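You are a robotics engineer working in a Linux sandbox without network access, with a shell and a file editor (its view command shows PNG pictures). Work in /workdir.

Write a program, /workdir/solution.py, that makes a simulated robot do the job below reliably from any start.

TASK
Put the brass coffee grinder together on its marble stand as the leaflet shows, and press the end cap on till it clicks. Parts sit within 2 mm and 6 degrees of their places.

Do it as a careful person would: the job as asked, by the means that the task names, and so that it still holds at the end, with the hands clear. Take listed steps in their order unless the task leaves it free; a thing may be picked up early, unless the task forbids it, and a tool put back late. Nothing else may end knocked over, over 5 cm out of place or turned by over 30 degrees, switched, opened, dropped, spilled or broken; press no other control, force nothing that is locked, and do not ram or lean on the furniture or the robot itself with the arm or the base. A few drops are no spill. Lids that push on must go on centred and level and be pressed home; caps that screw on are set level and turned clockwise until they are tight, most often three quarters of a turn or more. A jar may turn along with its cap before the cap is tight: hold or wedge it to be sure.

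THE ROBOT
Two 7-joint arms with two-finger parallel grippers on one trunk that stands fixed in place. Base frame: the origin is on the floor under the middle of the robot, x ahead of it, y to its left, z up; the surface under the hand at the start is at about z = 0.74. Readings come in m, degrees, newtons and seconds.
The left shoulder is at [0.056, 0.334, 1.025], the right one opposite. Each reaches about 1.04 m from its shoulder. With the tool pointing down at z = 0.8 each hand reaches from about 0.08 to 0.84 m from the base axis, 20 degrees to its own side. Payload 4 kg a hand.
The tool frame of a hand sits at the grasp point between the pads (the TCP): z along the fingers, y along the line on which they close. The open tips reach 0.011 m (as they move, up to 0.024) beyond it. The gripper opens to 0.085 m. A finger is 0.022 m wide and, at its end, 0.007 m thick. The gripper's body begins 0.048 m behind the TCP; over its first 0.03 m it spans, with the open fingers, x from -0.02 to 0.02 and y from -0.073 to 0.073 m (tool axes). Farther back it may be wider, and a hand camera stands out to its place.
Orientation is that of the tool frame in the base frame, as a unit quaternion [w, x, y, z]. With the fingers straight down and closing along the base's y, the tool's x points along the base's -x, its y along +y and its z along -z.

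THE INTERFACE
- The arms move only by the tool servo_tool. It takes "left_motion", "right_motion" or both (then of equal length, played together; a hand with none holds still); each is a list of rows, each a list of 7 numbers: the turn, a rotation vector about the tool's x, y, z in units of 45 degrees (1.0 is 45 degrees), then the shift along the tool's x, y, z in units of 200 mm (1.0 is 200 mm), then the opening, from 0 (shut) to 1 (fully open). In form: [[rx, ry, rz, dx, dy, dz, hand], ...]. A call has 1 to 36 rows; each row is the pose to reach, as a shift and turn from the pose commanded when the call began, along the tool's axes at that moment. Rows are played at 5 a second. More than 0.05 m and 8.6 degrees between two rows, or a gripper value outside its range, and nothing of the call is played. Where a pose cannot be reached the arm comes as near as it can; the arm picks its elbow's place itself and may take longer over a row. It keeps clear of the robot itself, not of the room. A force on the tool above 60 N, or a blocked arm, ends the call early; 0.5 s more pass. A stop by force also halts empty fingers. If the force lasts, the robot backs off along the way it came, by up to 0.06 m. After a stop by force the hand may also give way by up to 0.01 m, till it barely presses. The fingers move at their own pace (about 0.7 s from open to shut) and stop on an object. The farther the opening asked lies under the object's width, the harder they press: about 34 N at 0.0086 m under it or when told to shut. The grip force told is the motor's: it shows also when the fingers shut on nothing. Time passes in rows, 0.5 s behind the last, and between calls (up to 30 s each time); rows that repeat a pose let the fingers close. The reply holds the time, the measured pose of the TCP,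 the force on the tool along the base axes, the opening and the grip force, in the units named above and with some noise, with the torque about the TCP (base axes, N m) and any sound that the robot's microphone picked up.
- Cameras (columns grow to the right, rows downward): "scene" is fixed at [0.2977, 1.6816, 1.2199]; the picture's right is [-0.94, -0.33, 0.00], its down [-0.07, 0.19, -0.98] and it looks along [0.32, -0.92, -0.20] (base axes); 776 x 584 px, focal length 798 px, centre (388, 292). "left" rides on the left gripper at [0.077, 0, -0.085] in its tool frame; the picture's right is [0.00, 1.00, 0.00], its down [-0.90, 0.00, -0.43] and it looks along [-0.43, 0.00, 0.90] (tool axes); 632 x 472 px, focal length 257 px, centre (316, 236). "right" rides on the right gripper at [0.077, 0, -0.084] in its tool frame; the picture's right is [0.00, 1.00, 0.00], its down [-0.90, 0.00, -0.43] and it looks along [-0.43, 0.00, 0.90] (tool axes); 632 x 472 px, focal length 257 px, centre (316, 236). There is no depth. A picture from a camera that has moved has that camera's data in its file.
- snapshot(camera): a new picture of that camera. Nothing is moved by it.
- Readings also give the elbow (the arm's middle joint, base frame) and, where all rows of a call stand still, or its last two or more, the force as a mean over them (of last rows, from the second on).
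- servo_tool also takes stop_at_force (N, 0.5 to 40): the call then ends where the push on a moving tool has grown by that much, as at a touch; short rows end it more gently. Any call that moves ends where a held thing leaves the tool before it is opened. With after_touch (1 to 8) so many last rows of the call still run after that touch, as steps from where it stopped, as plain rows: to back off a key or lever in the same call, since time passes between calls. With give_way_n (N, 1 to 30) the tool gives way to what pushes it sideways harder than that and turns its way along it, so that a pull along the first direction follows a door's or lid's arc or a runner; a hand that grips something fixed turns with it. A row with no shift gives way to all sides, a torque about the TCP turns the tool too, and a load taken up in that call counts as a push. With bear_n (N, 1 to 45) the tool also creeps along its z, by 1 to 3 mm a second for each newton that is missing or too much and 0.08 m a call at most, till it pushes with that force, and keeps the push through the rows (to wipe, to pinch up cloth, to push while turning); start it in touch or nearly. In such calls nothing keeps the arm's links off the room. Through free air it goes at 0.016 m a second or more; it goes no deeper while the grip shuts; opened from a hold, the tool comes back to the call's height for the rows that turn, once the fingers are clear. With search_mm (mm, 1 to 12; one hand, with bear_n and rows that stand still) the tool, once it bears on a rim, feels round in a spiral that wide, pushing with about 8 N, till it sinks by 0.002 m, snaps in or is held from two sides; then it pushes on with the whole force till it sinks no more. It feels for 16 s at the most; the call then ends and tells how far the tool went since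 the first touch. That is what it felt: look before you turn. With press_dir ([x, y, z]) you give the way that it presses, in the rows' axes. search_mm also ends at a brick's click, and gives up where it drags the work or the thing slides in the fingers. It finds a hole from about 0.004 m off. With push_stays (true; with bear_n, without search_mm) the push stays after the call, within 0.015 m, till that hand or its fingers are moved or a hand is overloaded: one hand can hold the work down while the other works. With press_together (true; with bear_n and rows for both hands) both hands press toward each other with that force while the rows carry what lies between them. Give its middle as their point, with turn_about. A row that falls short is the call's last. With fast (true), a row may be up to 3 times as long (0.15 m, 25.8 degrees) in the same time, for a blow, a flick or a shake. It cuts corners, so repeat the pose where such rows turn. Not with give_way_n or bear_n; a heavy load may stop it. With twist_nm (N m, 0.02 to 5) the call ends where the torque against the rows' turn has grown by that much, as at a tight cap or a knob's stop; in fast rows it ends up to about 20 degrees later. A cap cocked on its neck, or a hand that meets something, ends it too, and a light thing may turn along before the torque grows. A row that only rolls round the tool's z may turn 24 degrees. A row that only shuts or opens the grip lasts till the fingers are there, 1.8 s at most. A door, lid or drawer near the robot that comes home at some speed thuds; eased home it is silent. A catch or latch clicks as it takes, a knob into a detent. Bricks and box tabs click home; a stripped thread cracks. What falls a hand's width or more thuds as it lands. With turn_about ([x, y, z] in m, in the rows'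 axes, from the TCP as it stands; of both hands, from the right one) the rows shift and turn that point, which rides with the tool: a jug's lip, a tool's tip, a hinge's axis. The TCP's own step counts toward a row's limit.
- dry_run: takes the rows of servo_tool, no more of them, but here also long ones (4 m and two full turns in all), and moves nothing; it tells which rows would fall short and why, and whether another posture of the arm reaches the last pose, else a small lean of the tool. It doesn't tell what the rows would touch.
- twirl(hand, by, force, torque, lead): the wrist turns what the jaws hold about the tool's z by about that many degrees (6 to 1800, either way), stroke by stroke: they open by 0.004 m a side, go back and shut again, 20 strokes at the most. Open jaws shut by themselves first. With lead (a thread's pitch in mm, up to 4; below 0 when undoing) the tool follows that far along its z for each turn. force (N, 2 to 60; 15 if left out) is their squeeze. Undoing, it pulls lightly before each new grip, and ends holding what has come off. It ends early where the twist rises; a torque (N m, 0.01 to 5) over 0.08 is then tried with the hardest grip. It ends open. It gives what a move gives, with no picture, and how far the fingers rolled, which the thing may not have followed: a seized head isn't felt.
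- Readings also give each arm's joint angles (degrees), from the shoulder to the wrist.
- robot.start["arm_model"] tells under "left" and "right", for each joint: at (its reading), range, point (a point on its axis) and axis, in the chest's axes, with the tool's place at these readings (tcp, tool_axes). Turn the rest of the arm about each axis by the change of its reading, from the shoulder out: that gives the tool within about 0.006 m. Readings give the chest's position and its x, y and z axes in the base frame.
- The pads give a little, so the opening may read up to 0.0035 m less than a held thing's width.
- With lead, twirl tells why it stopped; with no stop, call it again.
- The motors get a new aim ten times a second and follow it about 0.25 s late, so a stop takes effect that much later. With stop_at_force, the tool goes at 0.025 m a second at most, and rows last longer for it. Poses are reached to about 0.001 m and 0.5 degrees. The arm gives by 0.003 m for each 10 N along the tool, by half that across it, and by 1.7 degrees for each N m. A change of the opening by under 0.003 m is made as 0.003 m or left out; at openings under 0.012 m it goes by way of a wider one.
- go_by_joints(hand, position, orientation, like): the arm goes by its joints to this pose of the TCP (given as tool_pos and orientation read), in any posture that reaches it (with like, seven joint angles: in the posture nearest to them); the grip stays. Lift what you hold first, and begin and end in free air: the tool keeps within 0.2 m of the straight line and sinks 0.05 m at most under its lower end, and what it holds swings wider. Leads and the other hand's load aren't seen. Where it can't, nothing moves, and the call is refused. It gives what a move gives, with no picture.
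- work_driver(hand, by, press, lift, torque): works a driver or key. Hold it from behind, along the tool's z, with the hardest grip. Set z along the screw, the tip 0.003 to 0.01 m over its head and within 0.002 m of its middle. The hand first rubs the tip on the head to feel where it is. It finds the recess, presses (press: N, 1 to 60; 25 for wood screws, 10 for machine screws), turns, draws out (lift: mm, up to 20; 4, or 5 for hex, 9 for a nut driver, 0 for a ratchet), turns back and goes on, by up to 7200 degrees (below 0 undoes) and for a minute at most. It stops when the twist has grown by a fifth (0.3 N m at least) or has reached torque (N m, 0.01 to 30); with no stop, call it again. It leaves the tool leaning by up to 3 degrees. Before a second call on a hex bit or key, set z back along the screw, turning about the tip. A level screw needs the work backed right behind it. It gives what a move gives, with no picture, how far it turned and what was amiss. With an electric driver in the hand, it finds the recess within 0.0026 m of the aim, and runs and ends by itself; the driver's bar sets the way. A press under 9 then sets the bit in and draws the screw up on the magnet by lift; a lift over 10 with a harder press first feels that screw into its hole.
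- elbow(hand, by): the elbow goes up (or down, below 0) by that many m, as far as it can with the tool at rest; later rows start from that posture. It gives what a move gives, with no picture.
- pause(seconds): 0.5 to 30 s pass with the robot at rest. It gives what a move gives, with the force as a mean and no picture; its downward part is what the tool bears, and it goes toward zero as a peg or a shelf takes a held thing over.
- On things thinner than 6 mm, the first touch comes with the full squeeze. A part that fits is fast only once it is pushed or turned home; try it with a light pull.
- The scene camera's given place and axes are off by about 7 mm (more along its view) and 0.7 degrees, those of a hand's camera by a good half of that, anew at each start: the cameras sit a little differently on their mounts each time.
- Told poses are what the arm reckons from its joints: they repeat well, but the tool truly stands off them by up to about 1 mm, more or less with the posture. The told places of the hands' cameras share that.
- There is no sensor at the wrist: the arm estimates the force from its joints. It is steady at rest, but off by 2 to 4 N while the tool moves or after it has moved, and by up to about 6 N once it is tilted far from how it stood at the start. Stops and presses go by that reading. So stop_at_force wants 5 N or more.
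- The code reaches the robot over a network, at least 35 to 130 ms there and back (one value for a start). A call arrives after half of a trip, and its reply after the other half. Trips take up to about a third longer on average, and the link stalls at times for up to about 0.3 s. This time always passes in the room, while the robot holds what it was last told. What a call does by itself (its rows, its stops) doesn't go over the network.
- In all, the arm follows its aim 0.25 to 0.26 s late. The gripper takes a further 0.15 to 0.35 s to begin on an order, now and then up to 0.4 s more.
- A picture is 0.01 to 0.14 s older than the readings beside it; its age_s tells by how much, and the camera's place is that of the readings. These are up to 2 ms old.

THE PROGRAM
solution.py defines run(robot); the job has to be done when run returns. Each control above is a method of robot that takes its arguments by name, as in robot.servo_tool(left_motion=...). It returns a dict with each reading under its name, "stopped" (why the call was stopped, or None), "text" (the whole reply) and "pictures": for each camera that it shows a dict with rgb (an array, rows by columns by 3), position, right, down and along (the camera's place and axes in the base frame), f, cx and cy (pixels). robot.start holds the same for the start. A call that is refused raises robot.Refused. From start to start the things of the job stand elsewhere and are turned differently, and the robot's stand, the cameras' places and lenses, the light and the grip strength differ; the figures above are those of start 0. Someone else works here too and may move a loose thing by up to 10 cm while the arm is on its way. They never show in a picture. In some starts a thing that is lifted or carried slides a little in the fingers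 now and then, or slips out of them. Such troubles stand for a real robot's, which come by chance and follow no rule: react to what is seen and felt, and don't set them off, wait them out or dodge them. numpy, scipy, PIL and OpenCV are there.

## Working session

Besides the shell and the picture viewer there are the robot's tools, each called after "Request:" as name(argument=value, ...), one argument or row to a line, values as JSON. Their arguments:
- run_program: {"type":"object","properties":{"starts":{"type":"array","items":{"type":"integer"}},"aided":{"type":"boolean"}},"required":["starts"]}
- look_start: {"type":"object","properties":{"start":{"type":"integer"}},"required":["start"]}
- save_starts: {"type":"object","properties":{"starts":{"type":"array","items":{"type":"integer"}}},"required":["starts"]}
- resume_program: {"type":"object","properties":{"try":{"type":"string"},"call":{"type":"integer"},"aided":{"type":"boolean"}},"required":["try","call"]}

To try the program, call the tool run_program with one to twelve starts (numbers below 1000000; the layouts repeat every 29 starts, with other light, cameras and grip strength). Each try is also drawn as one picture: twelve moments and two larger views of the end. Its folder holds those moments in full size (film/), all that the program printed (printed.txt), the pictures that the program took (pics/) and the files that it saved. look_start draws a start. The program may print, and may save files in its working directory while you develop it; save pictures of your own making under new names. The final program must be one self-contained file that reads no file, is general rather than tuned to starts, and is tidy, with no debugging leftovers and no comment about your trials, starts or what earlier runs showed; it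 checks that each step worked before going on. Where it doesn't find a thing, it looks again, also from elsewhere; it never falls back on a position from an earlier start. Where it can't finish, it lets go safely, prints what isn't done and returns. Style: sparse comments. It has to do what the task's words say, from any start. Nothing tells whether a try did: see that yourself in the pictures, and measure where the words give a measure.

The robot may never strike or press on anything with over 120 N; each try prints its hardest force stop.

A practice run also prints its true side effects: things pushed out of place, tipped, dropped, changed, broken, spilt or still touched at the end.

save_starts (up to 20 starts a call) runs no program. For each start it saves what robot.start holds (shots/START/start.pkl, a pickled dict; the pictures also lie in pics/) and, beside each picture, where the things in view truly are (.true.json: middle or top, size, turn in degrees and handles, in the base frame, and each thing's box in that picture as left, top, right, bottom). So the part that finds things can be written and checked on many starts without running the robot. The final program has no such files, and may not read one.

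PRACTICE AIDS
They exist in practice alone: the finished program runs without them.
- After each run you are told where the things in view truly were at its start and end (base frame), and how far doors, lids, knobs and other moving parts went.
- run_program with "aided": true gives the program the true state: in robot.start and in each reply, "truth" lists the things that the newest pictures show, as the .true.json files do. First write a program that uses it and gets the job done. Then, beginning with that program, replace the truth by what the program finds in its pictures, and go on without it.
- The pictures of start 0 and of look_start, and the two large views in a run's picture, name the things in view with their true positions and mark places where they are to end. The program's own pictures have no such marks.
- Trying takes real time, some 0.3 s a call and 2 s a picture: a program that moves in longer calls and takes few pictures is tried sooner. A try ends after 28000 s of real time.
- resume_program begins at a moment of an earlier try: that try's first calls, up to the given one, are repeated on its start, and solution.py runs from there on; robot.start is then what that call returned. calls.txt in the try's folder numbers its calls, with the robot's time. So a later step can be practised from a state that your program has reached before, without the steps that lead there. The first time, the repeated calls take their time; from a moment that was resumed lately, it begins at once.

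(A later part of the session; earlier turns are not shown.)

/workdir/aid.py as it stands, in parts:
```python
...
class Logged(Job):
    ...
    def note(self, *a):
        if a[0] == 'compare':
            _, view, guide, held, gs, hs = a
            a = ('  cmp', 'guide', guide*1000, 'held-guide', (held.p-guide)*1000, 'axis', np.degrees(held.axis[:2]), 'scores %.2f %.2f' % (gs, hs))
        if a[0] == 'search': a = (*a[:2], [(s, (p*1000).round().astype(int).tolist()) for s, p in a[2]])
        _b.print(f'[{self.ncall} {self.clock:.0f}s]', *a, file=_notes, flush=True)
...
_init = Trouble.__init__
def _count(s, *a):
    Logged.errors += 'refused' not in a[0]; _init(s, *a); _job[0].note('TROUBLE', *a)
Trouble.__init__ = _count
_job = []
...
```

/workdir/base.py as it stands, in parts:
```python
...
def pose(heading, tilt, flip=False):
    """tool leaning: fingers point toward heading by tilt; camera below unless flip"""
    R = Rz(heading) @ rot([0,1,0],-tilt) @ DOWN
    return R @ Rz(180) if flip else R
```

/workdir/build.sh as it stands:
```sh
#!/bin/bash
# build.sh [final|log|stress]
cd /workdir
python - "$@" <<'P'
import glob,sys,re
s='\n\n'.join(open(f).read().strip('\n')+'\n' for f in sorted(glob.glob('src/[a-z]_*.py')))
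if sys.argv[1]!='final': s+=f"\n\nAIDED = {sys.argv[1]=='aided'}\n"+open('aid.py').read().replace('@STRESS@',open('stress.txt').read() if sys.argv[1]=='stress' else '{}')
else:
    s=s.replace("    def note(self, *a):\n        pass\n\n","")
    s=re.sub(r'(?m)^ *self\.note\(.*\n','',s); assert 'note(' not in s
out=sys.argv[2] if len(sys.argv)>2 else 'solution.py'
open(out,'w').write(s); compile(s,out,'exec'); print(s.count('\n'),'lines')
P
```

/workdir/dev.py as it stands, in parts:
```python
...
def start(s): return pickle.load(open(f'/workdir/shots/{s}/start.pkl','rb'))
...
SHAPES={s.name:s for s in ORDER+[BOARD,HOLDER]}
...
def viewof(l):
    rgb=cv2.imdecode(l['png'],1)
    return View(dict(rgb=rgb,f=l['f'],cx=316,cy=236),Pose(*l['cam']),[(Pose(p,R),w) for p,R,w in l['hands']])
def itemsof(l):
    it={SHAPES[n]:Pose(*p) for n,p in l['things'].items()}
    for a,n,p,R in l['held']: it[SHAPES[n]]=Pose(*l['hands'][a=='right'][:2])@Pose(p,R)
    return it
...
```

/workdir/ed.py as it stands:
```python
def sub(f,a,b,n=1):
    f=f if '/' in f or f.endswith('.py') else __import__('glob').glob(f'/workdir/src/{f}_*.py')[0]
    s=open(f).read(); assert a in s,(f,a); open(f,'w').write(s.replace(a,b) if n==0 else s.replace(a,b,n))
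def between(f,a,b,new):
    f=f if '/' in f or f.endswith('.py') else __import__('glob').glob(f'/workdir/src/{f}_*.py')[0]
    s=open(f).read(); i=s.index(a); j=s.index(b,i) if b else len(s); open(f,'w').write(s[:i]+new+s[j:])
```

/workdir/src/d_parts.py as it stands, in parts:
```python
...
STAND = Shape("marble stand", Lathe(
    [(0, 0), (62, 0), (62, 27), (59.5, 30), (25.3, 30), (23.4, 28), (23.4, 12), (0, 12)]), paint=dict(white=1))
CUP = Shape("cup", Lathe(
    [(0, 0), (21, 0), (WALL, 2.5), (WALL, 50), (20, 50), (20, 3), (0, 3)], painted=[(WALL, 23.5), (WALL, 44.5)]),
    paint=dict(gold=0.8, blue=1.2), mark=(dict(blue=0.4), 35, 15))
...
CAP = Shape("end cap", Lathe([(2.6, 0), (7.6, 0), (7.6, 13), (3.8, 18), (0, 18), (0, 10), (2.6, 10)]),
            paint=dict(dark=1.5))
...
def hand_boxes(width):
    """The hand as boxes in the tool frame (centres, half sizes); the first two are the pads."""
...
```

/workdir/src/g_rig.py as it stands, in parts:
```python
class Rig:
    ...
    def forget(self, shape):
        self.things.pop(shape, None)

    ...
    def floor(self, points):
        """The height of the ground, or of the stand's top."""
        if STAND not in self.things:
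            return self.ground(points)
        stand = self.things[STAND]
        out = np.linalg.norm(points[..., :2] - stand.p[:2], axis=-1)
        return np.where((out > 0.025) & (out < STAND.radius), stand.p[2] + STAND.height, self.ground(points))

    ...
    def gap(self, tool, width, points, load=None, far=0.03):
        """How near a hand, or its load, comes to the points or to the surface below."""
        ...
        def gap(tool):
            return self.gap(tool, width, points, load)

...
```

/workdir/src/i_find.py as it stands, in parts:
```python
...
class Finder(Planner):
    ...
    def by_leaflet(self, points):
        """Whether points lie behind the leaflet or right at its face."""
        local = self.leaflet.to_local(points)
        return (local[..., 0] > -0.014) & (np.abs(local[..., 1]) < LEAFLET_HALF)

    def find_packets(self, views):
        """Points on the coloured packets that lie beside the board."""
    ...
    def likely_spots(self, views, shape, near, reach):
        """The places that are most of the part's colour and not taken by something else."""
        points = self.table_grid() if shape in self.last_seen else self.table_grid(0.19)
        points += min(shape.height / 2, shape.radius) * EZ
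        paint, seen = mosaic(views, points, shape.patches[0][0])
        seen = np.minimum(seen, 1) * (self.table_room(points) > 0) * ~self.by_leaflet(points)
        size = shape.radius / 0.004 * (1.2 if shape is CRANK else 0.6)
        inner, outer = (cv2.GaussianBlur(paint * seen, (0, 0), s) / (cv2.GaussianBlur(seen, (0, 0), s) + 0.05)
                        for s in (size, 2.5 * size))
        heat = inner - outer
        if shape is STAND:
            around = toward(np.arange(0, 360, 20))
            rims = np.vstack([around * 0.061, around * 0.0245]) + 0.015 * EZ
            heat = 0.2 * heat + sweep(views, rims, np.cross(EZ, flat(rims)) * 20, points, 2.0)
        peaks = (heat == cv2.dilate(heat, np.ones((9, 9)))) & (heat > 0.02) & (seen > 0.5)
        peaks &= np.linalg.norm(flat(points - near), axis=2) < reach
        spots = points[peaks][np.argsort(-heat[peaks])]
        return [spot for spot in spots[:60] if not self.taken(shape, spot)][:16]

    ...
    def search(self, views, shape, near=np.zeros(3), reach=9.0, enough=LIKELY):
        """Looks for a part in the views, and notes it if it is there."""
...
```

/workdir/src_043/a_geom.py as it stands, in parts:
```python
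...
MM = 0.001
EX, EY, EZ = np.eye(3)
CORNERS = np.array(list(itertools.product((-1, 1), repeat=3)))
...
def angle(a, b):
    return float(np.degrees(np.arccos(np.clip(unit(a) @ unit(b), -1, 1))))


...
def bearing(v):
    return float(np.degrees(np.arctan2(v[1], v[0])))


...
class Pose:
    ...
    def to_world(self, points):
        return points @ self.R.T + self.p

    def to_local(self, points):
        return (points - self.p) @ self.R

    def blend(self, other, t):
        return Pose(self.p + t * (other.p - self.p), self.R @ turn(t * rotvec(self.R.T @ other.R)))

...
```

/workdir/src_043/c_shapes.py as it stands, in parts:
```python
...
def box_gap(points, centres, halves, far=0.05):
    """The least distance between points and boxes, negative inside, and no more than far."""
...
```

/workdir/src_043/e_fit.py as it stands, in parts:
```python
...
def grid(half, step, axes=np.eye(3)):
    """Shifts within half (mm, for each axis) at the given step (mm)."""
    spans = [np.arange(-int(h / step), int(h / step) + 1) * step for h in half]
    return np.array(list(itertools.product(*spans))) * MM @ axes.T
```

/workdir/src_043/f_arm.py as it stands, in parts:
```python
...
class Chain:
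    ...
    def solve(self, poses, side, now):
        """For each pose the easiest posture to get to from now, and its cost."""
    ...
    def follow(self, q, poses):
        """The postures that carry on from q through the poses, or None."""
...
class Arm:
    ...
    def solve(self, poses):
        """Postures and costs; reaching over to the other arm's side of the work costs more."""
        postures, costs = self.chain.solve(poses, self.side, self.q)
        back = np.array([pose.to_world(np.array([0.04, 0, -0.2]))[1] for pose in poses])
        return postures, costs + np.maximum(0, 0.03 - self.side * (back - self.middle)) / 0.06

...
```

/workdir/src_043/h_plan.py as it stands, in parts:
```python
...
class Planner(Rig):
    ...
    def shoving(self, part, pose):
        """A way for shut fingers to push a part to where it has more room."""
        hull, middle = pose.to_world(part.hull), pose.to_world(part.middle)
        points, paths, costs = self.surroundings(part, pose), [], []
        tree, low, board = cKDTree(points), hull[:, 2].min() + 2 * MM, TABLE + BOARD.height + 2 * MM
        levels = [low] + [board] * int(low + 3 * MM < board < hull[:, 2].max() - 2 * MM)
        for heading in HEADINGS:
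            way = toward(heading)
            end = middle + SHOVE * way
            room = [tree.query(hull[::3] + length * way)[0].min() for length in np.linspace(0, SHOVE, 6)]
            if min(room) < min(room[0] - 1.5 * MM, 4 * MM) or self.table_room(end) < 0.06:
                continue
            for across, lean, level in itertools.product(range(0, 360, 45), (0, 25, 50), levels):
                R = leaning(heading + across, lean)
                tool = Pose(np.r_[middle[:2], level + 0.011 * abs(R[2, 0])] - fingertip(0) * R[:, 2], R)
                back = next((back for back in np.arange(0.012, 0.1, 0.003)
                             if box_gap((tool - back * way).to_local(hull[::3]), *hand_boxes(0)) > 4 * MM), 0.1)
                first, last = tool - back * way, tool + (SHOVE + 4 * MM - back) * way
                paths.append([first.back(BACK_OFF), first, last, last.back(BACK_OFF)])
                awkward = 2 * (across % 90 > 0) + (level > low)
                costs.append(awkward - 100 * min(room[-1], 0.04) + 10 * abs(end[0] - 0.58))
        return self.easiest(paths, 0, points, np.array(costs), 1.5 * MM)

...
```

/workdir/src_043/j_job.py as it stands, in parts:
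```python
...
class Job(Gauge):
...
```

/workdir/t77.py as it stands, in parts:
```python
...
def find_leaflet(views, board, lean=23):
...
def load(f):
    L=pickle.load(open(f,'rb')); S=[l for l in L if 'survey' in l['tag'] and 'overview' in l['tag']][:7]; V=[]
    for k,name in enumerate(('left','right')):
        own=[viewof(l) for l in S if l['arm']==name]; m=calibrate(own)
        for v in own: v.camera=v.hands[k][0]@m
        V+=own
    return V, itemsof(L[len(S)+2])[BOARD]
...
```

```bash
cd /workdir; echo 4108; sed -n '/STRAY/,$p' runs/044_start4108/notes.txt | grep -v "cannot reach" | cut -c1-330 | head -12; echo 4103; sed -n '/STRAY end/,$p' runs/044_start4103/notes.txt | grep -v "cannot reach"| cut -c1-300 | head -14;  echo 4104; sed -n '/STRAY end/,$p' runs/044_start4104/notes.txt | grep -v "cannot reach"| cut -c1-300 | head -12; echo 4105; sed -n '/STRAY crank/,$p' runs/044_start4105/notes.txt | grep -v "cannot reach"| cut -c1-200 | head -60
```

```text
4108
[37 98s] STRAY cup [180.1  51.4  21.9] 15 leaflet [201.7  54.7   0. ] -2
[41 110s] park left
[42 113s] TROUBLE refused stray
[47 119s] search cup []
[64 139s] search cup []
[80 161s] search cup []
[92 178s] search cup []
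[92 178s] TROUBLE the cup is nowhere to be seen
[96 182s] search cup []
[110 200s] park left
[113 204s] search cup []
[129 226s] search cup []
4103
[617 702s] STRAY end cap [204.8 -16.1  20.3] 30 leaflet [206.6 -61.8   0. ] -9
[625 714s] park right
[626 718s] TROUBLE refused stray
[631 724s] search end cap [(0.35, [532, -432, 760]), (0.28, [733, -431, 760]), (0.1, [531, -341, 760]), (0.17, [642, -433, 761]), (0.29, [692, -431, 760]), (0.11, [782, -437, 761]), (0.26, [677, -431, 760]), (0.12, [532, -299, 761]), (0.16, [531, -397, 760]), (0.3, [571, -431, 760]), (0.15, [531, -3
[648 748s] search end cap [(0.64, [864, -7, 748]), (0.1, [482, 21, 749]), (0.27, [485, -7, 789]), (0.15, [959, -537, 749]), (0.17, [515, 71, 749]), (0.27, [412, -829, 748]), (0.14, [608, 24, 761]), (0.26, [527, -823, 748]), (-0.13, [526, -50, 748]), (0.15, [541, 87, 761]), (0.16, [927, -824, 749])]
[664 772s] search end cap [(0.61, [860, -4, 748]), (0.36, [532, -825, 748]), (0.33, [431, -825, 748]), (0.52, [718, -827, 748]), (0.27, [495, -822, 749]), (0.28, [619, -826, 749]), (0.31, [687, -825, 749]), (0.33, [773, -825, 749]), (0.25, [557, -825, 749]), (0.27, [583, -825, 749]), (0.27, [820, -8
[676 791s] search end cap [(0.66, [861, -5, 749]), (0.33, [284, 235, 748]), (0.36, [532, -825, 748]), (0.33, [431, -825, 748]), (0.52, [718, -827, 748]), (0.27, [495, -822, 749]), (0.28, [619, -826, 749]), (0.31, [687, -825, 749]), (0.33, [773, -825, 749]), (0.25, [557, -825, 749]), (0.27, [583, -82
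[676 791s] POSE end cap tilt 0 true 90 [-1.5 -0.6  1. ]
[676 791s] plan end cap right True 45 [ 20.  64. -25.  66.  86.  38. -91.]
[679 799s] confirm end cap 0.66 [-1.1  1.4  0. ] 0
[679 799s] search end cap [(0.9, [860, -3, 748]), (0.16, [814, -18, 760]), (0.1, [841, 44, 761])]
[679 799s] POSE end cap tilt 84 true 90 [-1.7  0.6  0.5]
[679 799s] shove end cap left [-51.1 -29.5   0. ] 50
[679 799s] park right
4104
[646 705s] STRAY end cap [ 234.5 -226.3   20.3] 30 leaflet [218.3  -6.6   0. ] 6
[650 715s] park right
[651 718s] TROUBLE refused stray
[656 724s] search end cap [(0.42, [675, -170, 760]), (0.26, [572, -162, 760]), (0.16, [798, -86, 760]), (0.14, [801, -104, 761]), (0.14, [796, -141, 760]), (0.17, [800, -128, 761]), (0.1, [796, -199, 760]), (0.12, [794, -328, 761]), (0.11, [793, -227, 761]), (0.12, [792, -350, 761]), (0.1, [797, -27
[675 748s] search end cap [(0.69, [947, -249, 748]), (0.33, [592, -98, 761]), (0.4, [659, -157, 760]), (0.43, [413, -774, 748]), (0.28, [464, -773, 749]), (0.36, [380, -774, 748]), (0.22, [487, -119, 748]), (0.34, [476, 31, 748]), (0.32, [917, -775, 748]), (0.21, [487, -95, 748]), (0.08, [482, 144, 
[693 773s] search end cap [(0.64, [947, -249, 748]), (0.28, [592, -99, 761]), (0.53, [661, -156, 761]), (0.32, [318, -782, 748]), (0.25, [368, -780, 749]), (0.22, [832, -781, 749]), (0.44, [917, -206, 748]), (0.22, [377, 415, 749]), (0.25, [485, -95, 748]), (0.44, [284, -781, 748]), (0.22, [525, -12
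[706 792s] search end cap [(0.72, [947, -248, 748]), (0.29, [584, -108, 760]), (0.28, [485, -93, 749]), (0.38, [663, -172, 761]), (0.32, [318, -782, 748]), (0.25, [368, -780, 749]), (0.24, [395, 426, 748]), (0.22, [832, -781, 749]), (0.14, [553, -120, 761]), (0.4, [918, -205, 748]), (0.44, [284, -78
[706 792s] POSE end cap tilt 89 true 89 [-1.   1.6 -0.3]
[706 792s] TROUBLE neither hand can get there
[710 801s] search end cap [(0.62, [948, -250, 748]), (0.18, [953, -378, 748]), (0.38, [922, -203, 749]), (0.06, [873, -343, 748]), (0.12, [875, -282, 749]), (0.08, [876, -251, 748]), (0.07, [876, -235, 748]), (0.06, [872, -305, 748]), (0.09, [876, -211, 749]), (0.12, [833, -343, 761]), (0.1, [879, -
[728 822s] search end cap [(0.73, [947, -249, 748]), (0.36, [592, -93, 761]), (0.31, [660, -159, 760]), (0.36, [414, -774, 748]), (0.27, [465, -773, 749]), (0.21, [488, -118, 748]), (0.31, [468, 41, 748]), (0.37, [918, -774, 748]), (0.37, [381, -774, 748]), (0.3, [901, -774, 748]), (0.45, [918, -206
[728 822s] POSE end cap tilt 91 true 89 [-0.5  1.1 -0.4]
4105
[521 602s] STRAY crank [170.4 -94.8  20.9] 30 leaflet [218.  -27.6   0. ] -10
[527 612s] park left
[528 617s] TROUBLE refused stray
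[533 623s] search crank []
[549 643s] search crank [(0.78, [854, 16, 754]), (0.15, [627, -60, 761]), (0.6, [857, 13, 750]), (0.3, [634, 72, 796]), (0.41, [636, -4, 796]), (0.2, [655, -148, 767]), (0.13, [625, 141, 767]), (0.17,
[549 643s] POSE crank tilt 91 true 87 [-1.5 -0.2 -0.6]
[549 643s] shove crank left [-51.1 -29.5   0. ] 50
[553 678s] confirm crank 0.98 [ 1.5 -3.6 -0.3] 88
[561 692s] search crank [(0.7, [851, 16, 754]), (0.27, [673, -137, 767])]
[576 715s] park left
[579 719s] search crank [(0.72, [851, 15, 755]), (0.48, [627, 86, 796]), (0.19, [643, 139, 767]), (0.29, [671, -137, 767]), (0.15, [626, -11, 790]), (0.11, [656, -30, 767]), (0.14, [617, -344, 767]), 
[579 719s] POSE crank tilt 92 true 87 [-2.   0.2 -0.4]
[579 719s] shove crank right [-51.1  29.5   0. ] 50
[583 756s] confirm crank 0.85 [1.2 1.3 0.1] 89
[589 770s] search crank [(0.63, [820, 49, 761])]
[604 789s] park left
[607 794s] search crank [(0.65, [820, 49, 762]), (0.34, [627, 15, 789]), (0.15, [639, -57, 766]), (0.18, [619, 86, 796]), (0.14, [639, 139, 767]), (0.0, [721, -333, 755]), (0.19, [565, -345, 767])]
[623 831s] search crank [(0.64, [831, 41, 767]), (0.36, [628, 69, 790]), (0.28, [634, 120, 761]), (0.19, [645, 201, 766]), (0.18, [669, -45, 767]), (0.08, [560, -327, 753])]
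[635 862s] search crank [(0.74, [828, 48, 763]), (0.4, [628, 88, 790]), (0.13, [627, 140, 766]), (0.39, [617, -2, 797]), (0.14, [654, 131, 766]), (0.15, [664, -51, 767]), (0.22, [643, -166, 767]), (0.
[635 862s] POSE crank tilt 96 true 112 [-0.5  0.   7.6]
[635 862s] plan crank left True 75 [   4.   64.  -25.   48.    6.   54. -106.]
[638 896s] confirm crank 0.61 [-0.8  7.4  3.2] 101
[638 896s] search crank [(0.72, [821, 51, 762])]
[638 896s] POSE crank tilt 96 true 112 [-7.2  3.3  7. ]
[638 896s] plan crank left True 60 [ -2.  71. -25.  39. -12.  63.  77.]
[640 908s] confirm crank 0.73 [ 1.6 -1.6 -0.4] 98
[640 908s] search crank [(0.82, [821, 51, 763]), (0.76, [828, 49, 753])]
[643 915s] grasp 0.0003989800307442194 0.0
[645 918s] TROUBLE the fingers did not close on the crank
[645 918s] POSE crank tilt 98 true 109 [-8.9 13.9  6.7]
[645 918s] plan crank left True 60 [ -3.  71. -25.  39. -15.  63.  81.]
[647 919s] confirm crank 0.5 [ 2.4 -7.  -2.3] 95
[647 919s] search crank [(0.67, [827, 36, 762])]
[647 919s] POSE crank tilt 91 true 109 [-5.4  1.1  6.6]
[647 919s] shove crank right [-51.1  29.5   0. ] 50
[649 934s] confirm crank 0.45 [ 8.8  6.2 -0.1] 90
[649 934s] search crank [(0.68, [833, 29, 763]), (0.76, [835, 53, 753])]
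[657 955s] search crank [(0.65, [824, 36, 762]), (0.83, [832, 35, 755])]
[657 955s] POSE crank tilt 99 true 109 [ 0.2 -0.3 -0. ]
[657 955s] plan crank left True 75 [   6.   67.  -25.   39.    4.   60. -118.]
[661 972s] confirm crank 1.07 [ 0.5 -1.7 -0.2] 108
[661 972s] POSE crank tilt 108 true 109 [ 0.1 -1.4 -0.6]
[661 972s] shove crank left [-57.  -15.3   0. ] 50
[664 987s] confirm crank 1.04 [0.1 0.6 1.6] 109
[671 1004s] search crank [(0.84, [624, 82, 797]), (0.15, [660, -50, 767])]
[671 1004s] POSE crank tilt 0 true 110 [-205.1   54.7   41.5]
[671 1004s] plan crank left True 30 [ -3.  66. -25.  40.  -5.  87. -69.]
[674 1010s] confirm crank 0.09 [ 5.8 -1.8 -0. ] 0
[674 1010s] search crank []
[674 1010s] TROUBLE the crank is never where it was last seen
[679 1018s] search crank []
[695 1041s] search crank [(0.63, [822, 28, 762]), (0.33, [628, 11, 790]), (0.18, [647, -57, 761]), (0.2, [627, 92, 790]), (0.14, [630, 135, 761]), (0.22, [653, -144, 758]), (0.21, [640, -186, 767]), (
[711 1081s] search crank [(0.64, [821, 27, 762]), (0.41, [624, 92, 796]), (0.27, [636, 120, 762]), (0.17, [660, 190, 766]), (0.16, [669, -45, 766]), (0.09, [560, -327, 753])]
[723 1117s] search crank [(0.74, [829, 29, 761]), (0.38, [621, 89, 791]), (0.13, [624, 137, 761]), (0.35, [627, -13, 797]), (0.21, [642, -167, 767]), (0.14, [652, 124, 766]), (0.21, [673, -137, 761]),
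[723 1117s] POSE crank tilt 91 true 110 [0.2 2.2 6.4]
[723 1117s] plan crank left True 60 [ -1.  77. -55.  30.  26.  68.  57.]
[726 1156s] confirm crank 0.95 [-4.   0.3  3.9] 92
[729 1161s] grasp 0.0004387525871171481 0.0
[731 1164s] TROUBLE the fingers did not close on the crank
[731 1164s] POSE crank tilt 92 true 105 [-10.7   2.3   8.3]
```

```bash
cd /workdir; export OMP_NUM_THREADS=1; sed -n '/STRAY end/,$p' runs/044_start4103/notes.txt | grep -v "cannot reach"| cut -c1-140 | sed -n 14,34p; cat > t79.py <<'P'
from t77 import *
class R: start=start(0)
def rebuild(run,k=-1):
    f=f'runs/{run}/log.pkl'; job=Job(R); V,b=load(f); L=pickle.load(open(f,'rb'))
    job.things=dict(itemsof(L[9])); job.leaflet=job.find_leaflet(V); job.packets=job.find_packets(V)
    job.things=dict(itemsof(L[k])); job.last_seen={s:p.p for s,p in itemsof(L[9]).items()}; job.last_seen.update({s:p.p for s,p in job.things.items()})
    job.placed=[SHAPES[n] for n in L[k]['placed']]
    job.keep_out=job.leaflet.to_world(grid((0, 220, 145), 8) + [-2 * MM, 0, 0.148])
    for a in job.arms: a.middle=job.things[STAND].p[1]
    return job,L
if __name__=='__main__':
  for run in ('044_start4104','044_start4103'):
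    job,L=rebuild(run); V=[viewof(l) for l in L[-12:]]; job.dropped={CAP}; job.search(V,CAP,enough=0.5); pose=job.things[CAP]
    print(run,pose.p,pose.axis,len(job.packets), np.sort(np.linalg.norm(job.packets-pose.p,axis=1))[:3])
    def easiest(paths,width,points,extra=0,margin=0):
        print('paths',len(paths)); n=0
        for arm in job.arms:
            q,c=arm.solve([p[0] for p in paths]); ok=np.flatnonzero(np.isfinite(c)); print(arm.name,len(ok))
            res=[]
            for k in ok:
                path=paths[k]; sweep=[a.blend(b,t) for a,b in zip(path,path[1:]) for t in (0,0.33,0.67,1)]
                res.append((round(min(job.gap(t,0,points) for t in sweep)*1000,1),bool(arm.chain.follow(q[k],path)),round(angle(path[0].axis,-EZ)),round(bearing(path[0].axis)),round(bearing(path[2].p-path[1].p))))
            print(sorted(res)[::-1][:6], 'followable',sorted(r for r in res if r[1])[::-1][:6])
    job.easiest=easiest; job.shoving(CAP,pose)
P
python t79.py
```

```text
[679 799s] park right
[683 812s] confirm end cap 0.88 [ 6.  -7.5  0. ] 87
[690 823s] search end cap [(0.73, [861, -3, 748]), (0.12, [833, -56, 761]), (0.13, [835, -130, 760])]
[690 823s] POSE end cap tilt 91 true 90 [-1.2  0.6 -0.4]
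[690 823s] TROUBLE neither hand can get there
[692 828s] search end cap [(0.69, [860, -5, 749]), (0.05, [835, -70, 760]), (0.13, [836, -124, 760])]
[709 849s] search end cap [(0.67, [860, -6, 748]), (0.25, [412, -826, 748]), (0.16, [955, -535, 748]), (0.33, [368, -834, 749]), (0.16, [515
[725 873s] search end cap [(0.65, [860, -6, 748]), (0.36, [533, -825, 748]), (0.31, [634, -826, 749]), (0.56, [735, -827, 748]), (0.3, [429,
[725 873s] POSE end cap tilt 90 true 90 [-2.4 -2.3 -0.4]
[725 873s] TROUBLE neither hand can get there
[727 881s] search end cap [(0.84, [864, -7, 748]), (0.29, [949, 124, 749])]
[727 881s] POSE end cap tilt 90 true 90 [ 1.8 -3.1 -0.4]
[727 881s] TROUBLE neither hand can get there
[731 886s] search end cap [(0.67, [858, -7, 748]), (0.06, [835, -70, 760]), (0.16, [835, -133, 760]), (0.13, [884, -47, 748])]
[747 906s] search end cap [(0.68, [860, -5, 748]), (0.25, [414, -826, 748]), (0.14, [960, -531, 749]), (0.17, [607, 20, 761]), (0.39, [480, 
[763 930s] search end cap [(0.64, [860, -7, 748]), (0.31, [516, -825, 748]), (0.54, [736, -827, 748]), (0.3, [430, -821, 749]), (0.29, [496,
[775 949s] search end cap [(0.66, [860, -5, 749]), (0.31, [283, 235, 748]), (0.31, [516, -825, 748]), (0.54, [736, -827, 748]), (0.3, [430, 
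[775 949s] POSE end cap tilt 0 true 90 [-1.8 -1.1  1. ]
[775 949s] plan end cap left True 45 [ 21.  65. -25.  64.  85.  39. -90.]
[775 949s] park right
[779 962s] confirm end cap 0.64 [ 0.1 -0.9  0. ] 0
044_start4104 [ 0.95 -0.26  0.75] [-0.72  0.7  -0.02] 286 [0.21 0.21 0.21]
paths 528
left 0
[] followable []
right 61
[(np.float64(5.0), False, 25, 30, -15), (np.float64(5.0), False, 25, 15, -30), (np.float64(5.0), False, 25, 15, -75), (np.float64(5.0), False, 25, 0, 0), (np.float64(5.0), False, 25, 0, -45), (np.float64(3.0), False, 25, 15, 15)] followable [(np.float64(-8.5), True, 50, 45, 90), (np.float64(-8.5), True, 50, 45, -90), (np.float64(-8.5), True, 50, 30, 165), (np.float64(-8.5), True, 50, 30, 75), (np.float64(-8.5), True, 50, 30, 30), (np.float64(-8.5), True, 50, 30, -15)]
044_start4103 [ 0.86 -0.01  0.75] [0.59 0.81 0.08] 366 [0.47 0.47 0.47]
paths 960
left 138
[(np.float64(5.0), False, 25, -15, -150), (np.float64(4.9), False, 25, -15, 30), (np.float64(4.3), False, 25, 0, 45), (np.float64(4.3), False, 25, 0, -135), (np.float64(3.9), False, 25, 0, -45), (np.float64(3.5), True, 50, -15, 30)] followable [(np.float64(3.5), True, 50, -15, 30), (np.float64(3.3), True, 50, -15, 120), (np.float64(3.3), True, 50, -45, -180), (np.float64(3.2), True, 50, -60, 165), (np.float64(2.9), True, 50, -45, 135), (np.float64(2.7), True, 50, -45, 45)]
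right 152
[(np.float64(4.9), False, 25, -15, 30), (np.float64(4.3), False, 25, 0, 45), (np.float64(3.9), False, 25, 30, 165), (np.float64(3.9), False, 25, 0, -45), (np.float64(3.6), False, 25, 30, 30), (np.float64(3.5), True, 50, -15, 30)] followable [(np.float64(3.5), True, 50, -15, 30), (np.float64(3.4), True, 50, 45, -180), (np.float64(3.4), True, 50, 30, 30), (np.float64(3.3), True, 50, 30, -150), (np.float64(3.3), True, 50, -15, 120), (np.float64(3.1), True, 50, 30, 165)]
```

```bash
cd /workdir; export OMP_NUM_THREADS=1; cat > t80.py <<'P'
from t79 import *
job,L=rebuild('044_start4104'); V=[viewof(l) for l in L[-12:]]; job.dropped={CAP}; job.search(V,CAP,enough=0.5); pose=job.things[CAP]
print(pose.p*1000, pose.to_world(CAP.hull)[:,2].min())
def easiest(paths,width,points,extra=0,margin=0):
    arm=job.arms[1]; q,c=arm.solve([p[0] for p in paths]); n=0
    for k in np.flatnonzero(np.isfinite(c)):
        path=paths[k]
        if arm.chain.follow(q[k],path) and n<12:
            n+=1; t=path[1]; cen,hal=hand_boxes(0); hal[4:]+=3*MM; cor=t.to_world(cen[:,None]+hal[:,None]*CORNERS)
            print(round(angle(t.axis,-EZ)),round(bearing(t.axis)),round(bearing(path[2].p-t.p)),t.p*1000,[round(job.gap(x,0,points)*1000,1) for x in path],round(box_gap(t.to_local(points),cen,hal)*1000,1),((cor[...,2]-job.floor(cor)).min(1)*1000).round(1)[:8], q[k].round())
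job.easiest=easiest; job.shoving(CAP,pose)
P
python t80.py
```

```text
[ 953.76 -255.26  747.86] 0.7399987932543439
50 0 180 [ 967.33 -248.99  766.35] [30.0, np.float64(-8.5), np.float64(-8.5), 30.0] -3.2 [ 2.   2.   6.9  6.9 15.  15.  19.9 19.9] [ -3.  68. -25.  63.  98.  20.  96.]
50 15 -165 [ 963.75 -244.59  766.35] [30.0, np.float64(-8.5), np.float64(-8.5), 30.0] -5.3 [ 2.   2.   6.9  6.9 15.  15.  19.9 19.9] [-20.  77. -55.  62.  96.  22. 135.]
50 -15 -150 [ 957.55 -227.58  766.35] [np.float64(16.5), np.float64(-11.8), np.float64(-8.5), 30.0] -11.8 [ 2.   2.   6.9  6.9 15.  15.  19.9 19.9] [  6.  70. -25.  57.  92.  37.  88.]
50 30 -150 [ 962.05 -240.48  766.35] [30.0, np.float64(-8.5), np.float64(-8.5), 30.0] -7.1 [ 2.   2.   6.9  6.9 15.  15.  19.9 19.9] [ -3.  69.   5.  54. -71.  31. -91.]
50 0 -135 [ 951.66 -225.65  766.35] [np.float64(27.2), np.float64(-8.5), np.float64(-8.5), 30.0] -7.8 [ 2.   2.   6.9  6.9 15.  15.  19.9 19.9] [ -2.  66. -25.  67. 104.  22.  88.]
50 -30 -120 [ 942.87 -218.71  766.35] [np.float64(20.4), np.float64(-12.8), np.float64(-8.5), 30.0] -12.8 [ 2.   2.   6.9  6.9 15.  15.  19.9 19.9] [ 14.  75. -25.  43.  84.  54.  87.]
50 15 -120 [ 945.48 -225.32  766.35] [30.0, np.float64(-8.5), np.float64(-8.5), 30.0] 1.4 [ 2.   2.   6.9  6.9 15.  15.  19.9 19.9] [-20.  76. -55.  68. 106.  24. 123.]
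50 -15 -105 [ 935.19 -220.89  766.35] [30.0, np.float64(-8.5), np.float64(-8.5), 30.0] -3.0 [ 2.   2.   6.9  6.9 15.  15.  19.9 19.9] [  6.  68. -25.  63.  97.  38.  81.]
50 30 -105 [ 939.41 -226.61  766.35] [30.0, np.float64(-8.5), np.float64(-8.5), 30.0] 0.8 [ 2.   2.   6.9  6.9 15.  15.  19.9 19.9] [ -2.  66.   5.  62. -79.  29. -83.]
50 0 -90 [ 928.33 -221.99  766.35] [30.0, np.float64(-8.5), np.float64(-8.5), 30.0] 8.3 [ 2.   2.   6.9  6.9 15.  15.  19.9 19.9] [ -2.  64. -25.  73. 112.  23.  78.]
50 45 -90 [ 933.89 -229.41  766.35] [30.0, np.float64(-8.5), np.float64(-8.5), np.float64(24.9)] -8.0 [ 2.   2.   6.9  6.9 15.  15.  19.9 19.9] [-17.  75. -25.  45. -30.  38. -99.]
50 -30 -75 [ 925.44 -219.21  766.35] [30.0, np.float64(-8.5), np.float64(-8.5), 30.0] -1.7 [ 2.   2.   6.9  6.9 15.  15.  19.9 19.9] [24. 70.  5. 50. 57. 41. 88.]
```

```bash
cd /workdir; export OMP_NUM_THREADS=1; cat > t81.py <<'P'
from t79 import *
Job.note=lambda s,*a: print(*(a[:2]+([(x,(p*1000).round().tolist()) for x,p in a[2]],)) if a[0]=='search' else a)
job,L=rebuild('044_start4108'); S=[l for l in L if l['n']>42]
for a,b in ((0,2),(0,10),(6,18)):
    job.forget(CUP); job.dropped={CUP}; job.search([viewof(l) for l in S[a:b]],CUP)
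    if CUP in job.things: print('tilt',job.things[CUP].tilt)
P
echo before; python t81.py; python - <<'P'
from ed import *
sub('i','''        peaks = (heat == cv2.dilate''','''        heat *= ~self.by_leaflet(points)
        peaks = (heat == cv2.dilate''')
sub('h','itertools.product(range(0, 360, 45), (0, 25, 50), levels)','itertools.product(range(0, 360, 45), (0, 25, 40, 50), levels)')
sub('aid.py',"Logged.errors += 'refused' not in a[0]; _init(s, *a); _job[0].note('TROUBLE', *a)","Logged.errors += 'refused' not in a[0] and 'cannot reach' not in a[0]; _init(s, *a)\n    if 'cannot reach' not in a[0]: _job[0].note('TROUBLE', *a)")
P
echo after; python t81.py; python t79.py | cut -c1-420 | sed -n 5,6p
```

```text
before
search cup [(0.52, [867.0, -80.0, 768.0]), (0.16, [524.0, 105.0, 777.0])]
search cup []
search cup []
after
search cup [(0.52, [867.0, -80.0, 768.0]), (0.16, [524.0, 105.0, 777.0])]
search cup [(1.36, [867.0, -79.0, 771.0])]
tilt 24.527190160623377
search cup [(1.34, [867.0, -79.0, 771.0])]
tilt 24.643125754879232
right 102
[(np.float64(5.0), True, 40, 30, -60), (np.float64(5.0), True, 40, 30, -105), (np.float64(5.0), True, 40, 30, -150), (np.float64(5.0), True, 40, 15, 150), (np.float64(5.0), True, 40, 0, 180), (np.float64(5.0), True, 40, 0, 135)] followable [(np.float64(5.0), True, 40, 30, -60), (np.float64(5.0), True, 40, 30, -105), (np.float64(5.0), True, 40, 30, -150), (np.float64(5.0), True, 40, 15, 150), (np.float64(5.0), True, 4
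```

```bash
cd /workdir; ./build.sh stress
```

```text
2346 lines
```

Request:
run_program(
  starts=[4108,4109,4110,4111,4112,4113],
  aided=true,
)

```text
start 4108: the program ran to its end; ended at 793 s after 676 calls; force stops 0; side effects: none; picture: runs/045_start4108/film.png
truly, at the start (base frame, m): marble stand middle [0.484, -0.105, 0.763], turned 108.0 degrees; grinder cup middle [0.65, 0.27, 0.777], turned -149.0 degrees; black bearing middle [0.653, -0.421, 0.76], turned 11.0 degrees; burr spindle middle [0.67, -0.285, 0.827], turned -90.0 degrees; burr ring middle [0.651, -0.02, 0.764], turned 43.0 degrees; grinder barrel middle [0.604, -0.582, 0.762], turned 180.0 degrees; copper bearing middle [0.646, 0.071, 0.76], turned 77.0 degrees; domed lid middle [0.611, -0.23, 0.762], turned -6.0 degrees; red collar middle [0.668, 0.178, 0.756], turned 170.0 degrees; grinder crank middle [0.521, 0.084, 0.766], turned -73.0 degrees; end cap middle [0.748, -0.345, 0.761], turned -8.0 degrees; grinder board middle [0.685, -0.125, 0.753], turned -90.0 degrees; turkish delight box middle [0.764, -0.61, 0.751], turned 6.0 degrees
truly, at the end (base frame, m): marble stand middle [0.453, -0.102, 0.755], turned 108.0 degrees; grinder cup middle [0.453, -0.102, 0.777], turned 180.0 degrees; black bearing middle [0.453, -0.103, 0.804], turned 70.0 degrees; burr ring middle [0.452, -0.103, 0.82], turned 40.0 degrees; grinder barrel middle [0.452, -0.103, 0.857], turned 120.0 degrees; copper bearing middle [0.452, -0.102, 0.89], turned 60.0 degrees; domed lid middle [0.453, -0.102, 0.904], turned -6.0 degrees; red collar middle [0.453, -0.102, 0.919], turned 157.0 degrees; grinder crank middle [0.453, -0.135, 0.936], turned -90.0 degrees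; end cap middle [0.453, -0.102, 0.946], turned -23.0 degrees
truly, parts that move: brown mailer left lid wing turns from 90 (shut) to 0 (open) degrees: 0 at the start, 0 to 0 on the way, 0 at the end; brown mailer tuck flap turns from 90 (shut) to 0 (open) degrees: -0 at the start, -0 to -0 on the way, -0 at the end; brown mailer left inner wall turns from 90 (shut) to 0 (open) degrees: 0 at the start, 0 to 0 on the way, 0 at the end; brown mailer left back ear turns from 90 (shut) to 0 (open) degrees: 0 at the start, 0 to 0 on the way, 0 at the end
Setback: refused stray
Setback: refused stray
Setback: refused stray
Setback: refused stray
placed 10 clicked True cpu 114

start 4109: the program ran to its end; ended at 1160 s after 844 calls; force stops 0; side effects: none; picture: runs/045_start4109/film.png
truly, at the start (base frame, m): marble stand middle [0.572, -0.058, 0.767], turned -64.0 degrees; grinder cup middle [0.532, 0.252, 0.777], turned 127.0 degrees; black bearing middle [0.755, -0.22, 0.76], turned 103.0 degrees; burr spindle middle [0.67, -0.235, 0.827], turned -90.0 degrees; burr ring middle [0.638, 0.163, 0.764], turned 125.0 degrees; grinder barrel middle [0.525, -0.244, 0.783], turned -23.0 degrees; copper bearing middle [0.744, 0.104, 0.76], turned 50.0 degrees; domed lid middle [0.538, -0.378, 0.762], turned -66.0 degrees; red collar middle [0.553, 0.186, 0.756], turned -107.0 degrees; grinder crank middle [0.496, 0.163, 0.754], turned 61.0 degrees; end cap middle [0.713, -0.415, 0.761], turned -81.0 degrees; grinder board middle [0.685, -0.075, 0.753], turned -90.0 degrees
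truly, at the end (base frame, m): marble stand middle [0.572, -0.058, 0.767], turned -64.0 degrees; grinder cup middle [0.572, -0.059, 0.789], turned 127.0 degrees; black bearing middle [0.572, -0.06, 0.816], turned 145.0 degrees; burr ring middle [0.572, -0.06, 0.832], turned 101.0 degrees; grinder barrel middle [0.572, -0.06, 0.869], turned -41.0 degrees; copper bearing middle [0.572, -0.06, 0.902], turned 172.0 degrees; domed lid middle [0.572, -0.06, 0.916], turned -25.0 degrees; red collar middle [0.572, -0.06, 0.931], turned -56.0 degrees; grinder crank middle [0.571, -0.093, 0.948], turned -91.0 degrees; end cap middle [0.571, -0.06, 0.958], turned -101.0 degrees
truly, parts that move: brown mailer left inner wall turns from 90 (shut) to 0 (open) degrees: 0 at the start, 0 to 0 on the way, 0 at the end; brown mailer left lid wing turns from 90 (shut) to 0 (open) degrees: 0 at the start, 0 to 0 on the way, 0 at the end; brown mailer tuck flap turns from 90 (shut) to 0 (open) degrees: -0 at the start, -0 to -0 on the way, -0 at the end
Setback: refused stray
Setback: refused stray
Setback: refused stray
Setback: refused stray
Setback: the left arm was stopped: stopped (right hand): the held thing left the tool; the commanded pose is now the measured one
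Setback: the end cap slipped out of the fingers
Setback: the end cap slipped out of the fingers
placed 10 clicked True cpu 251

start 4110: the program ran to its end; ended at 880 s after 796 calls; force stops 0; side effects: none; picture: runs/045_start4110/film.png
truly, at the start (base frame, m): marble stand middle [0.631, 0.031, 0.767], turned 101.0 degrees; grinder cup middle [0.583, 0.455, 0.777], turned 107.0 degrees; black bearing middle [0.759, -0.149, 0.76], turned -46.0 degrees; burr spindle middle [0.67, -0.085, 0.827], turned -90.0 degrees; burr ring middle [0.735, 0.348, 0.764], turned 123.0 degrees; grinder barrel middle [0.47, 0.07, 0.763], turned 96.0 degrees; copper bearing middle [0.734, 0.245, 0.76], turned 135.0 degrees; domed lid middle [0.512, -0.29, 0.76], turned -114.0 degrees; red collar middle [0.555, 0.234, 0.756], turned 75.0 degrees; grinder crank middle [0.552, 0.369, 0.766], turned 3.0 degrees; end cap middle [0.733, -0.321, 0.761], turned 21.0 degrees; grinder board middle [0.685, 0.075, 0.753], turned -90.0 degrees
truly, at the end (base frame, m): marble stand middle [0.631, 0.031, 0.767], turned 101.0 degrees; grinder cup middle [0.631, 0.031, 0.789], turned 77.0 degrees; black bearing middle [0.631, 0.03, 0.816], turned -14.0 degrees; burr ring middle [0.631, 0.031, 0.832], turned 105.0 degrees; grinder barrel middle [0.631, 0.031, 0.869], turned -119.0 degrees; domed lid middle [0.631, 0.03, 0.916], turned 139.0 degrees; red collar middle [0.631, 0.03, 0.931], turned 43.0 degrees; grinder crank middle [0.631, -0.004, 0.947], turned -89.0 degrees; end cap middle [0.631, 0.029, 0.958], turned -33.0 degrees
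truly, parts that move: brown mailer left inner wall turns from 90 (shut) to 0 (open) degrees: 0 at the start, 0 to 0 on the way, 0 at the end; brown mailer left wall top turns from 90 (shut) to 0 (open) degrees: 0 at the start, 0 to 0 on the way, 0 at the end; brown mailer left lid wing turns from 90 (shut) to 0 (open) degrees: 0 at the start, 0 to 0 on the way, 0 at the end
Setback: refused stray
Setback: refused stray
Setback: the red collar slipped out of the fingers
Setback: the red collar slipped out of the fingers
Setback: refused stray
placed 10 clicked True cpu 102

start 4111: the program ran to its end; ended at 431 s after 256 calls; force stops 0; side effects: hm spindle is still touched; picture: runs/045_start4111/film.png
truly, at the start (base frame, m): marble stand middle [0.499, 0.129, 0.764], turned 49.0 degrees; grinder cup middle [0.558, 0.446, 0.777], turned 139.0 degrees; black bearing middle [0.73, -0.277, 0.76], turned -145.0 degrees; burr spindle middle [0.67, -0.085, 0.827], turned -90.0 degrees; burr ring middle [0.681, 0.269, 0.764], turned -162.0 degrees; grinder barrel middle [0.524, -0.083, 0.783], turned -11.0 degrees; copper bearing middle [0.739, 0.177, 0.76], turned -10.0 degrees; domed lid middle [0.572, -0.18, 0.762], turned 47.0 degrees; red collar middle [0.447, 0.337, 0.744], turned 28.0 degrees; grinder crank middle [0.685, 0.407, 0.766], turned -5.0 degrees; end cap middle [0.638, -0.234, 0.761], turned 179.0 degrees; grinder board middle [0.685, 0.075, 0.753], turned -90.0 degrees
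truly, at the end (base frame, m): marble stand middle [0.441, 0.206, 0.755], turned 45.0 degrees; grinder cup middle [0.442, 0.206, 0.777], turned 68.0 degrees; black bearing middle [0.442, 0.205, 0.804], turned -111.0 degrees; burr spindle middle [0.89, -0.13, 0.794], turned -65.0 degrees; burr ring middle [0.681, 0.269, 0.764], turned -162.0 degrees; grinder barrel middle [0.524, -0.083, 0.783], turned -11.0 degrees; copper bearing middle [0.739, 0.177, 0.76], turned -10.0 degrees; domed lid middle [0.572, -0.18, 0.762], turned 47.0 degrees; red collar middle [0.447, 0.337, 0.744], turned 28.0 degrees; grinder crank middle [0.685, 0.407, 0.766], turned -5.0 degrees; end cap middle [0.638, -0.234, 0.761], turned 179.0 degrees; grinder leaflet middle [0.977, 0.109, 0.873], turned -95.0 degrees; grinder board middle [0.685, 0.075, 0.753], turned -90.0 degrees; brown mailer left lid wing middle [1.014, -0.38, 0.741], turned to 0.0 degrees (shut 90.0, open 0.0); turkish delight box middle [0.764, -0.41, 0.751], turned 6.0 degrees; fruit leather pack middle [0.895, -0.43, 0.749], turned -8.0 degrees
truly, parts that move: brown mailer left inner wall turns from 90 (shut) to 0 (open) degrees: 0 at the start, 0 to 0 on the way, 0 at the end; brown mailer left wall top turns from 90 (shut) to 0 (open) degrees: 0 at the start, 0 to 0 on the way, 0 at the end; brown mailer left lid wing turns from 90 (shut) to 0 (open) degrees: 0 at the start, 0 to 0 on the way, 0 at the end; brown mailer tuck flap turns from 90 (shut) to 0 (open) degrees: -0 at the start, -0 to -0 on the way, -0 at the end; brown mailer left back ear turns from 90 (shut) to 0 (open) degrees: 0 at the start, 0 to 0 on the way, 0 at the end
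Setback: refused stray
Setback: refused stray
Setback: refused stray
Setback: the right arm has no clear way
Setback: there is no place to put the spindle down
Setback: the right arm has no clear way
Setback: the right arm has no clear way
Setback: there is no place to put the spindle down
Setback: the right arm has no clear way
Setback: the right arm has no clear way
Setback: there is no place to put the spindle down
Setback: the right arm has no clear way
Setback: the right arm has no clear way
Setback: there is no place to put the spindle down
<run_path>.Trouble: the spindle could not be fitted
placed 2 clicked False cpu 63

start 4112: the program ran to its end; ended at 862 s after 749 calls; force stops 0; side effects: none; picture: runs/045_start4112/film.png
truly, at the start (base frame, m): marble stand middle [0.56, -0.018, 0.767], turned -69.0 degrees; grinder cup middle [0.529, 0.409, 0.777], turned 155.0 degrees; black bearing middle [0.741, -0.07, 0.76], turned 29.0 degrees; burr spindle middle [0.67, -0.085, 0.827], turned -90.0 degrees; burr ring middle [0.768, 0.259, 0.764], turned -173.0 degrees; grinder barrel middle [0.58, -0.135, 0.783], turned -90.0 degrees; copper bearing middle [0.689, 0.167, 0.76], turned 114.0 degrees; domed lid middle [0.57, -0.308, 0.762], turned -16.0 degrees; red collar middle [0.591, 0.157, 0.756], turned 139.0 degrees; grinder crank middle [0.49, 0.218, 0.754], turned 98.0 degrees; end cap middle [0.687, -0.275, 0.761], turned 125.0 degrees; grinder board middle [0.685, 0.075, 0.753], turned -90.0 degrees; turkish delight box middle [0.764, -0.41, 0.751], turned 6.0 degrees
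truly, at the end (base frame, m): marble stand middle [0.56, -0.018, 0.767], turned -69.0 degrees; grinder cup middle [0.56, -0.018, 0.789], turned 120.0 degrees; black bearing middle [0.561, -0.019, 0.816], turned -25.0 degrees; burr ring middle [0.561, -0.02, 0.832], turned 149.0 degrees; grinder barrel middle [0.561, -0.02, 0.869], turned -83.0 degrees; copper bearing middle [0.561, -0.019, 0.902], turned 96.0 degrees; domed lid middle [0.561, -0.018, 0.916], turned -8.0 degrees; red collar middle [0.561, -0.019, 0.931], turned 174.0 degrees; grinder crank middle [0.561, -0.052, 0.948], turned -89.0 degrees; end cap middle [0.56, -0.019, 0.958], turned 167.0 degrees
truly, parts that move: brown mailer left inner wall turns from 90 (shut) to 0 (open) degrees: 0 at the start, 0 to 0 on the way, 0 at the end; brown mailer left wall top turns from 90 (shut) to 0 (open) degrees: 0 at the start, 0 to 0 on the way, 0 at the end; brown mailer tuck flap turns from 90 (shut) to 0 (open) degrees: -0 at the start, -0 to -0 on the way, -0 at the end; brown mailer left lid wing turns from 90 (shut) to 0 (open) degrees: 0 at the start, 0 to 0 on the way, 0 at the end
Setback: the cup slipped out of the fingers
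Setback: the cup slipped out of the fingers
Setback: refused stray
Setback: the spindle has slid in the fingers
Setback: there is no place to put the spindle down
Setback: there is no place to put the spindle down
Setback: refused stray
Setback: refused stray
Setback: the end cap slipped out of the fingers
placed 10 clicked True cpu 114

start 4113: the program ran to its end; ended at 1398 s after 855 calls; force stops 0; side effects: none; picture: runs/045_start4113/film.png
truly, at the start (base frame, m): marble stand middle [0.541, 0.049, 0.763], turned -44.0 degrees; grinder cup middle [0.693, 0.377, 0.777], turned 125.0 degrees; black bearing middle [0.775, -0.236, 0.76], turned 118.0 degrees; burr spindle middle [0.72, -0.135, 0.827], turned -90.0 degrees; burr ring middle [0.749, 0.102, 0.764], turned 159.0 degrees; grinder barrel middle [0.508, -0.271, 0.762], turned -95.0 degrees; copper bearing middle [0.804, 0.266, 0.76], turned 53.0 degrees; domed lid middle [0.669, -0.202, 0.762], turned -42.0 degrees; red collar middle [0.578, 0.343, 0.756], turned 46.0 degrees; grinder crank middle [0.808, 0.356, 0.766], turned -12.0 degrees; end cap middle [0.733, -0.363, 0.761], turned -29.0 degrees; grinder board middle [0.735, 0.025, 0.753], turned -90.0 degrees; turkish delight box middle [0.814, -0.46, 0.751], turned 6.0 degrees
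truly, at the end (base frame, m): marble stand middle [0.506, 0.113, 0.755], turned -51.0 degrees; grinder cup middle [0.506, 0.114, 0.777], turned 106.0 degrees; black bearing middle [0.506, 0.114, 0.804], turned 135.0 degrees; burr spindle middle [0.506, 0.115, 0.872], turned -81.0 degrees; burr ring middle [0.92, 0.108, 0.764], turned -109.0 degrees; grinder barrel middle [0.508, -0.271, 0.762], turned -95.0 degrees; copper bearing middle [0.804, 0.266, 0.76], turned 52.0 degrees; domed lid middle [0.669, -0.202, 0.762], turned -42.0 degrees; red collar middle [0.578, 0.343, 0.756], turned 46.0 degrees; grinder crank middle [0.808, 0.356, 0.766], turned -12.0 degrees; grinder board middle [0.735, 0.025, 0.753], turned -90.0 degrees; grinder leaflet middle [1.023, -0.026, 0.873], turned -92.0 degrees; turkish delight box middle [0.814, -0.46, 0.751], turned 6.0 degrees
truly, parts that move: brown mailer left lid wing turns from 90 (shut) to 0 (open) degrees: 0 at the start, 0 to 0 on the way, 0 at the end; brown mailer left back ear turns from 90 (shut) to 0 (open) degrees: 0 at the start, 0 to 0 on the way, 0 at the end; brown mailer left inner wall turns from 90 (shut) to 0 (open) degrees: 0 at the start, 0 to 0 on the way, 0 at the end; brown mailer tuck flap turns from 90 (shut) to 0 (open) degrees: -0 at the start, -0 to -0 on the way, -0 at the end
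Setback: refused stray
Setback: the cup slipped out of the fingers
Setback: the black bearing slipped out of the fingers
Setback: refused stray
Setback: the burr ring slipped out of the fingers
Setback: refused stray
Setback: the burr ring is nowhere to be seen
Setback: the burr ring is nowhere to be seen
Setback: the burr ring is nowhere to be seen
Setback: the burr ring is nowhere to be seen
Setback: the burr ring is nowhere to be seen
Setback: the burr ring is nowhere to be seen
Setback: the burr ring is nowhere to be seen
Setback: the burr ring is nowhere to be seen
Setback: the burr ring is nowhere to be seen
Setback: the burr ring is nowhere to be seen
<run_path>.Trouble: the burr ring could not be fitted
placed 3 clicked False cpu 376
```

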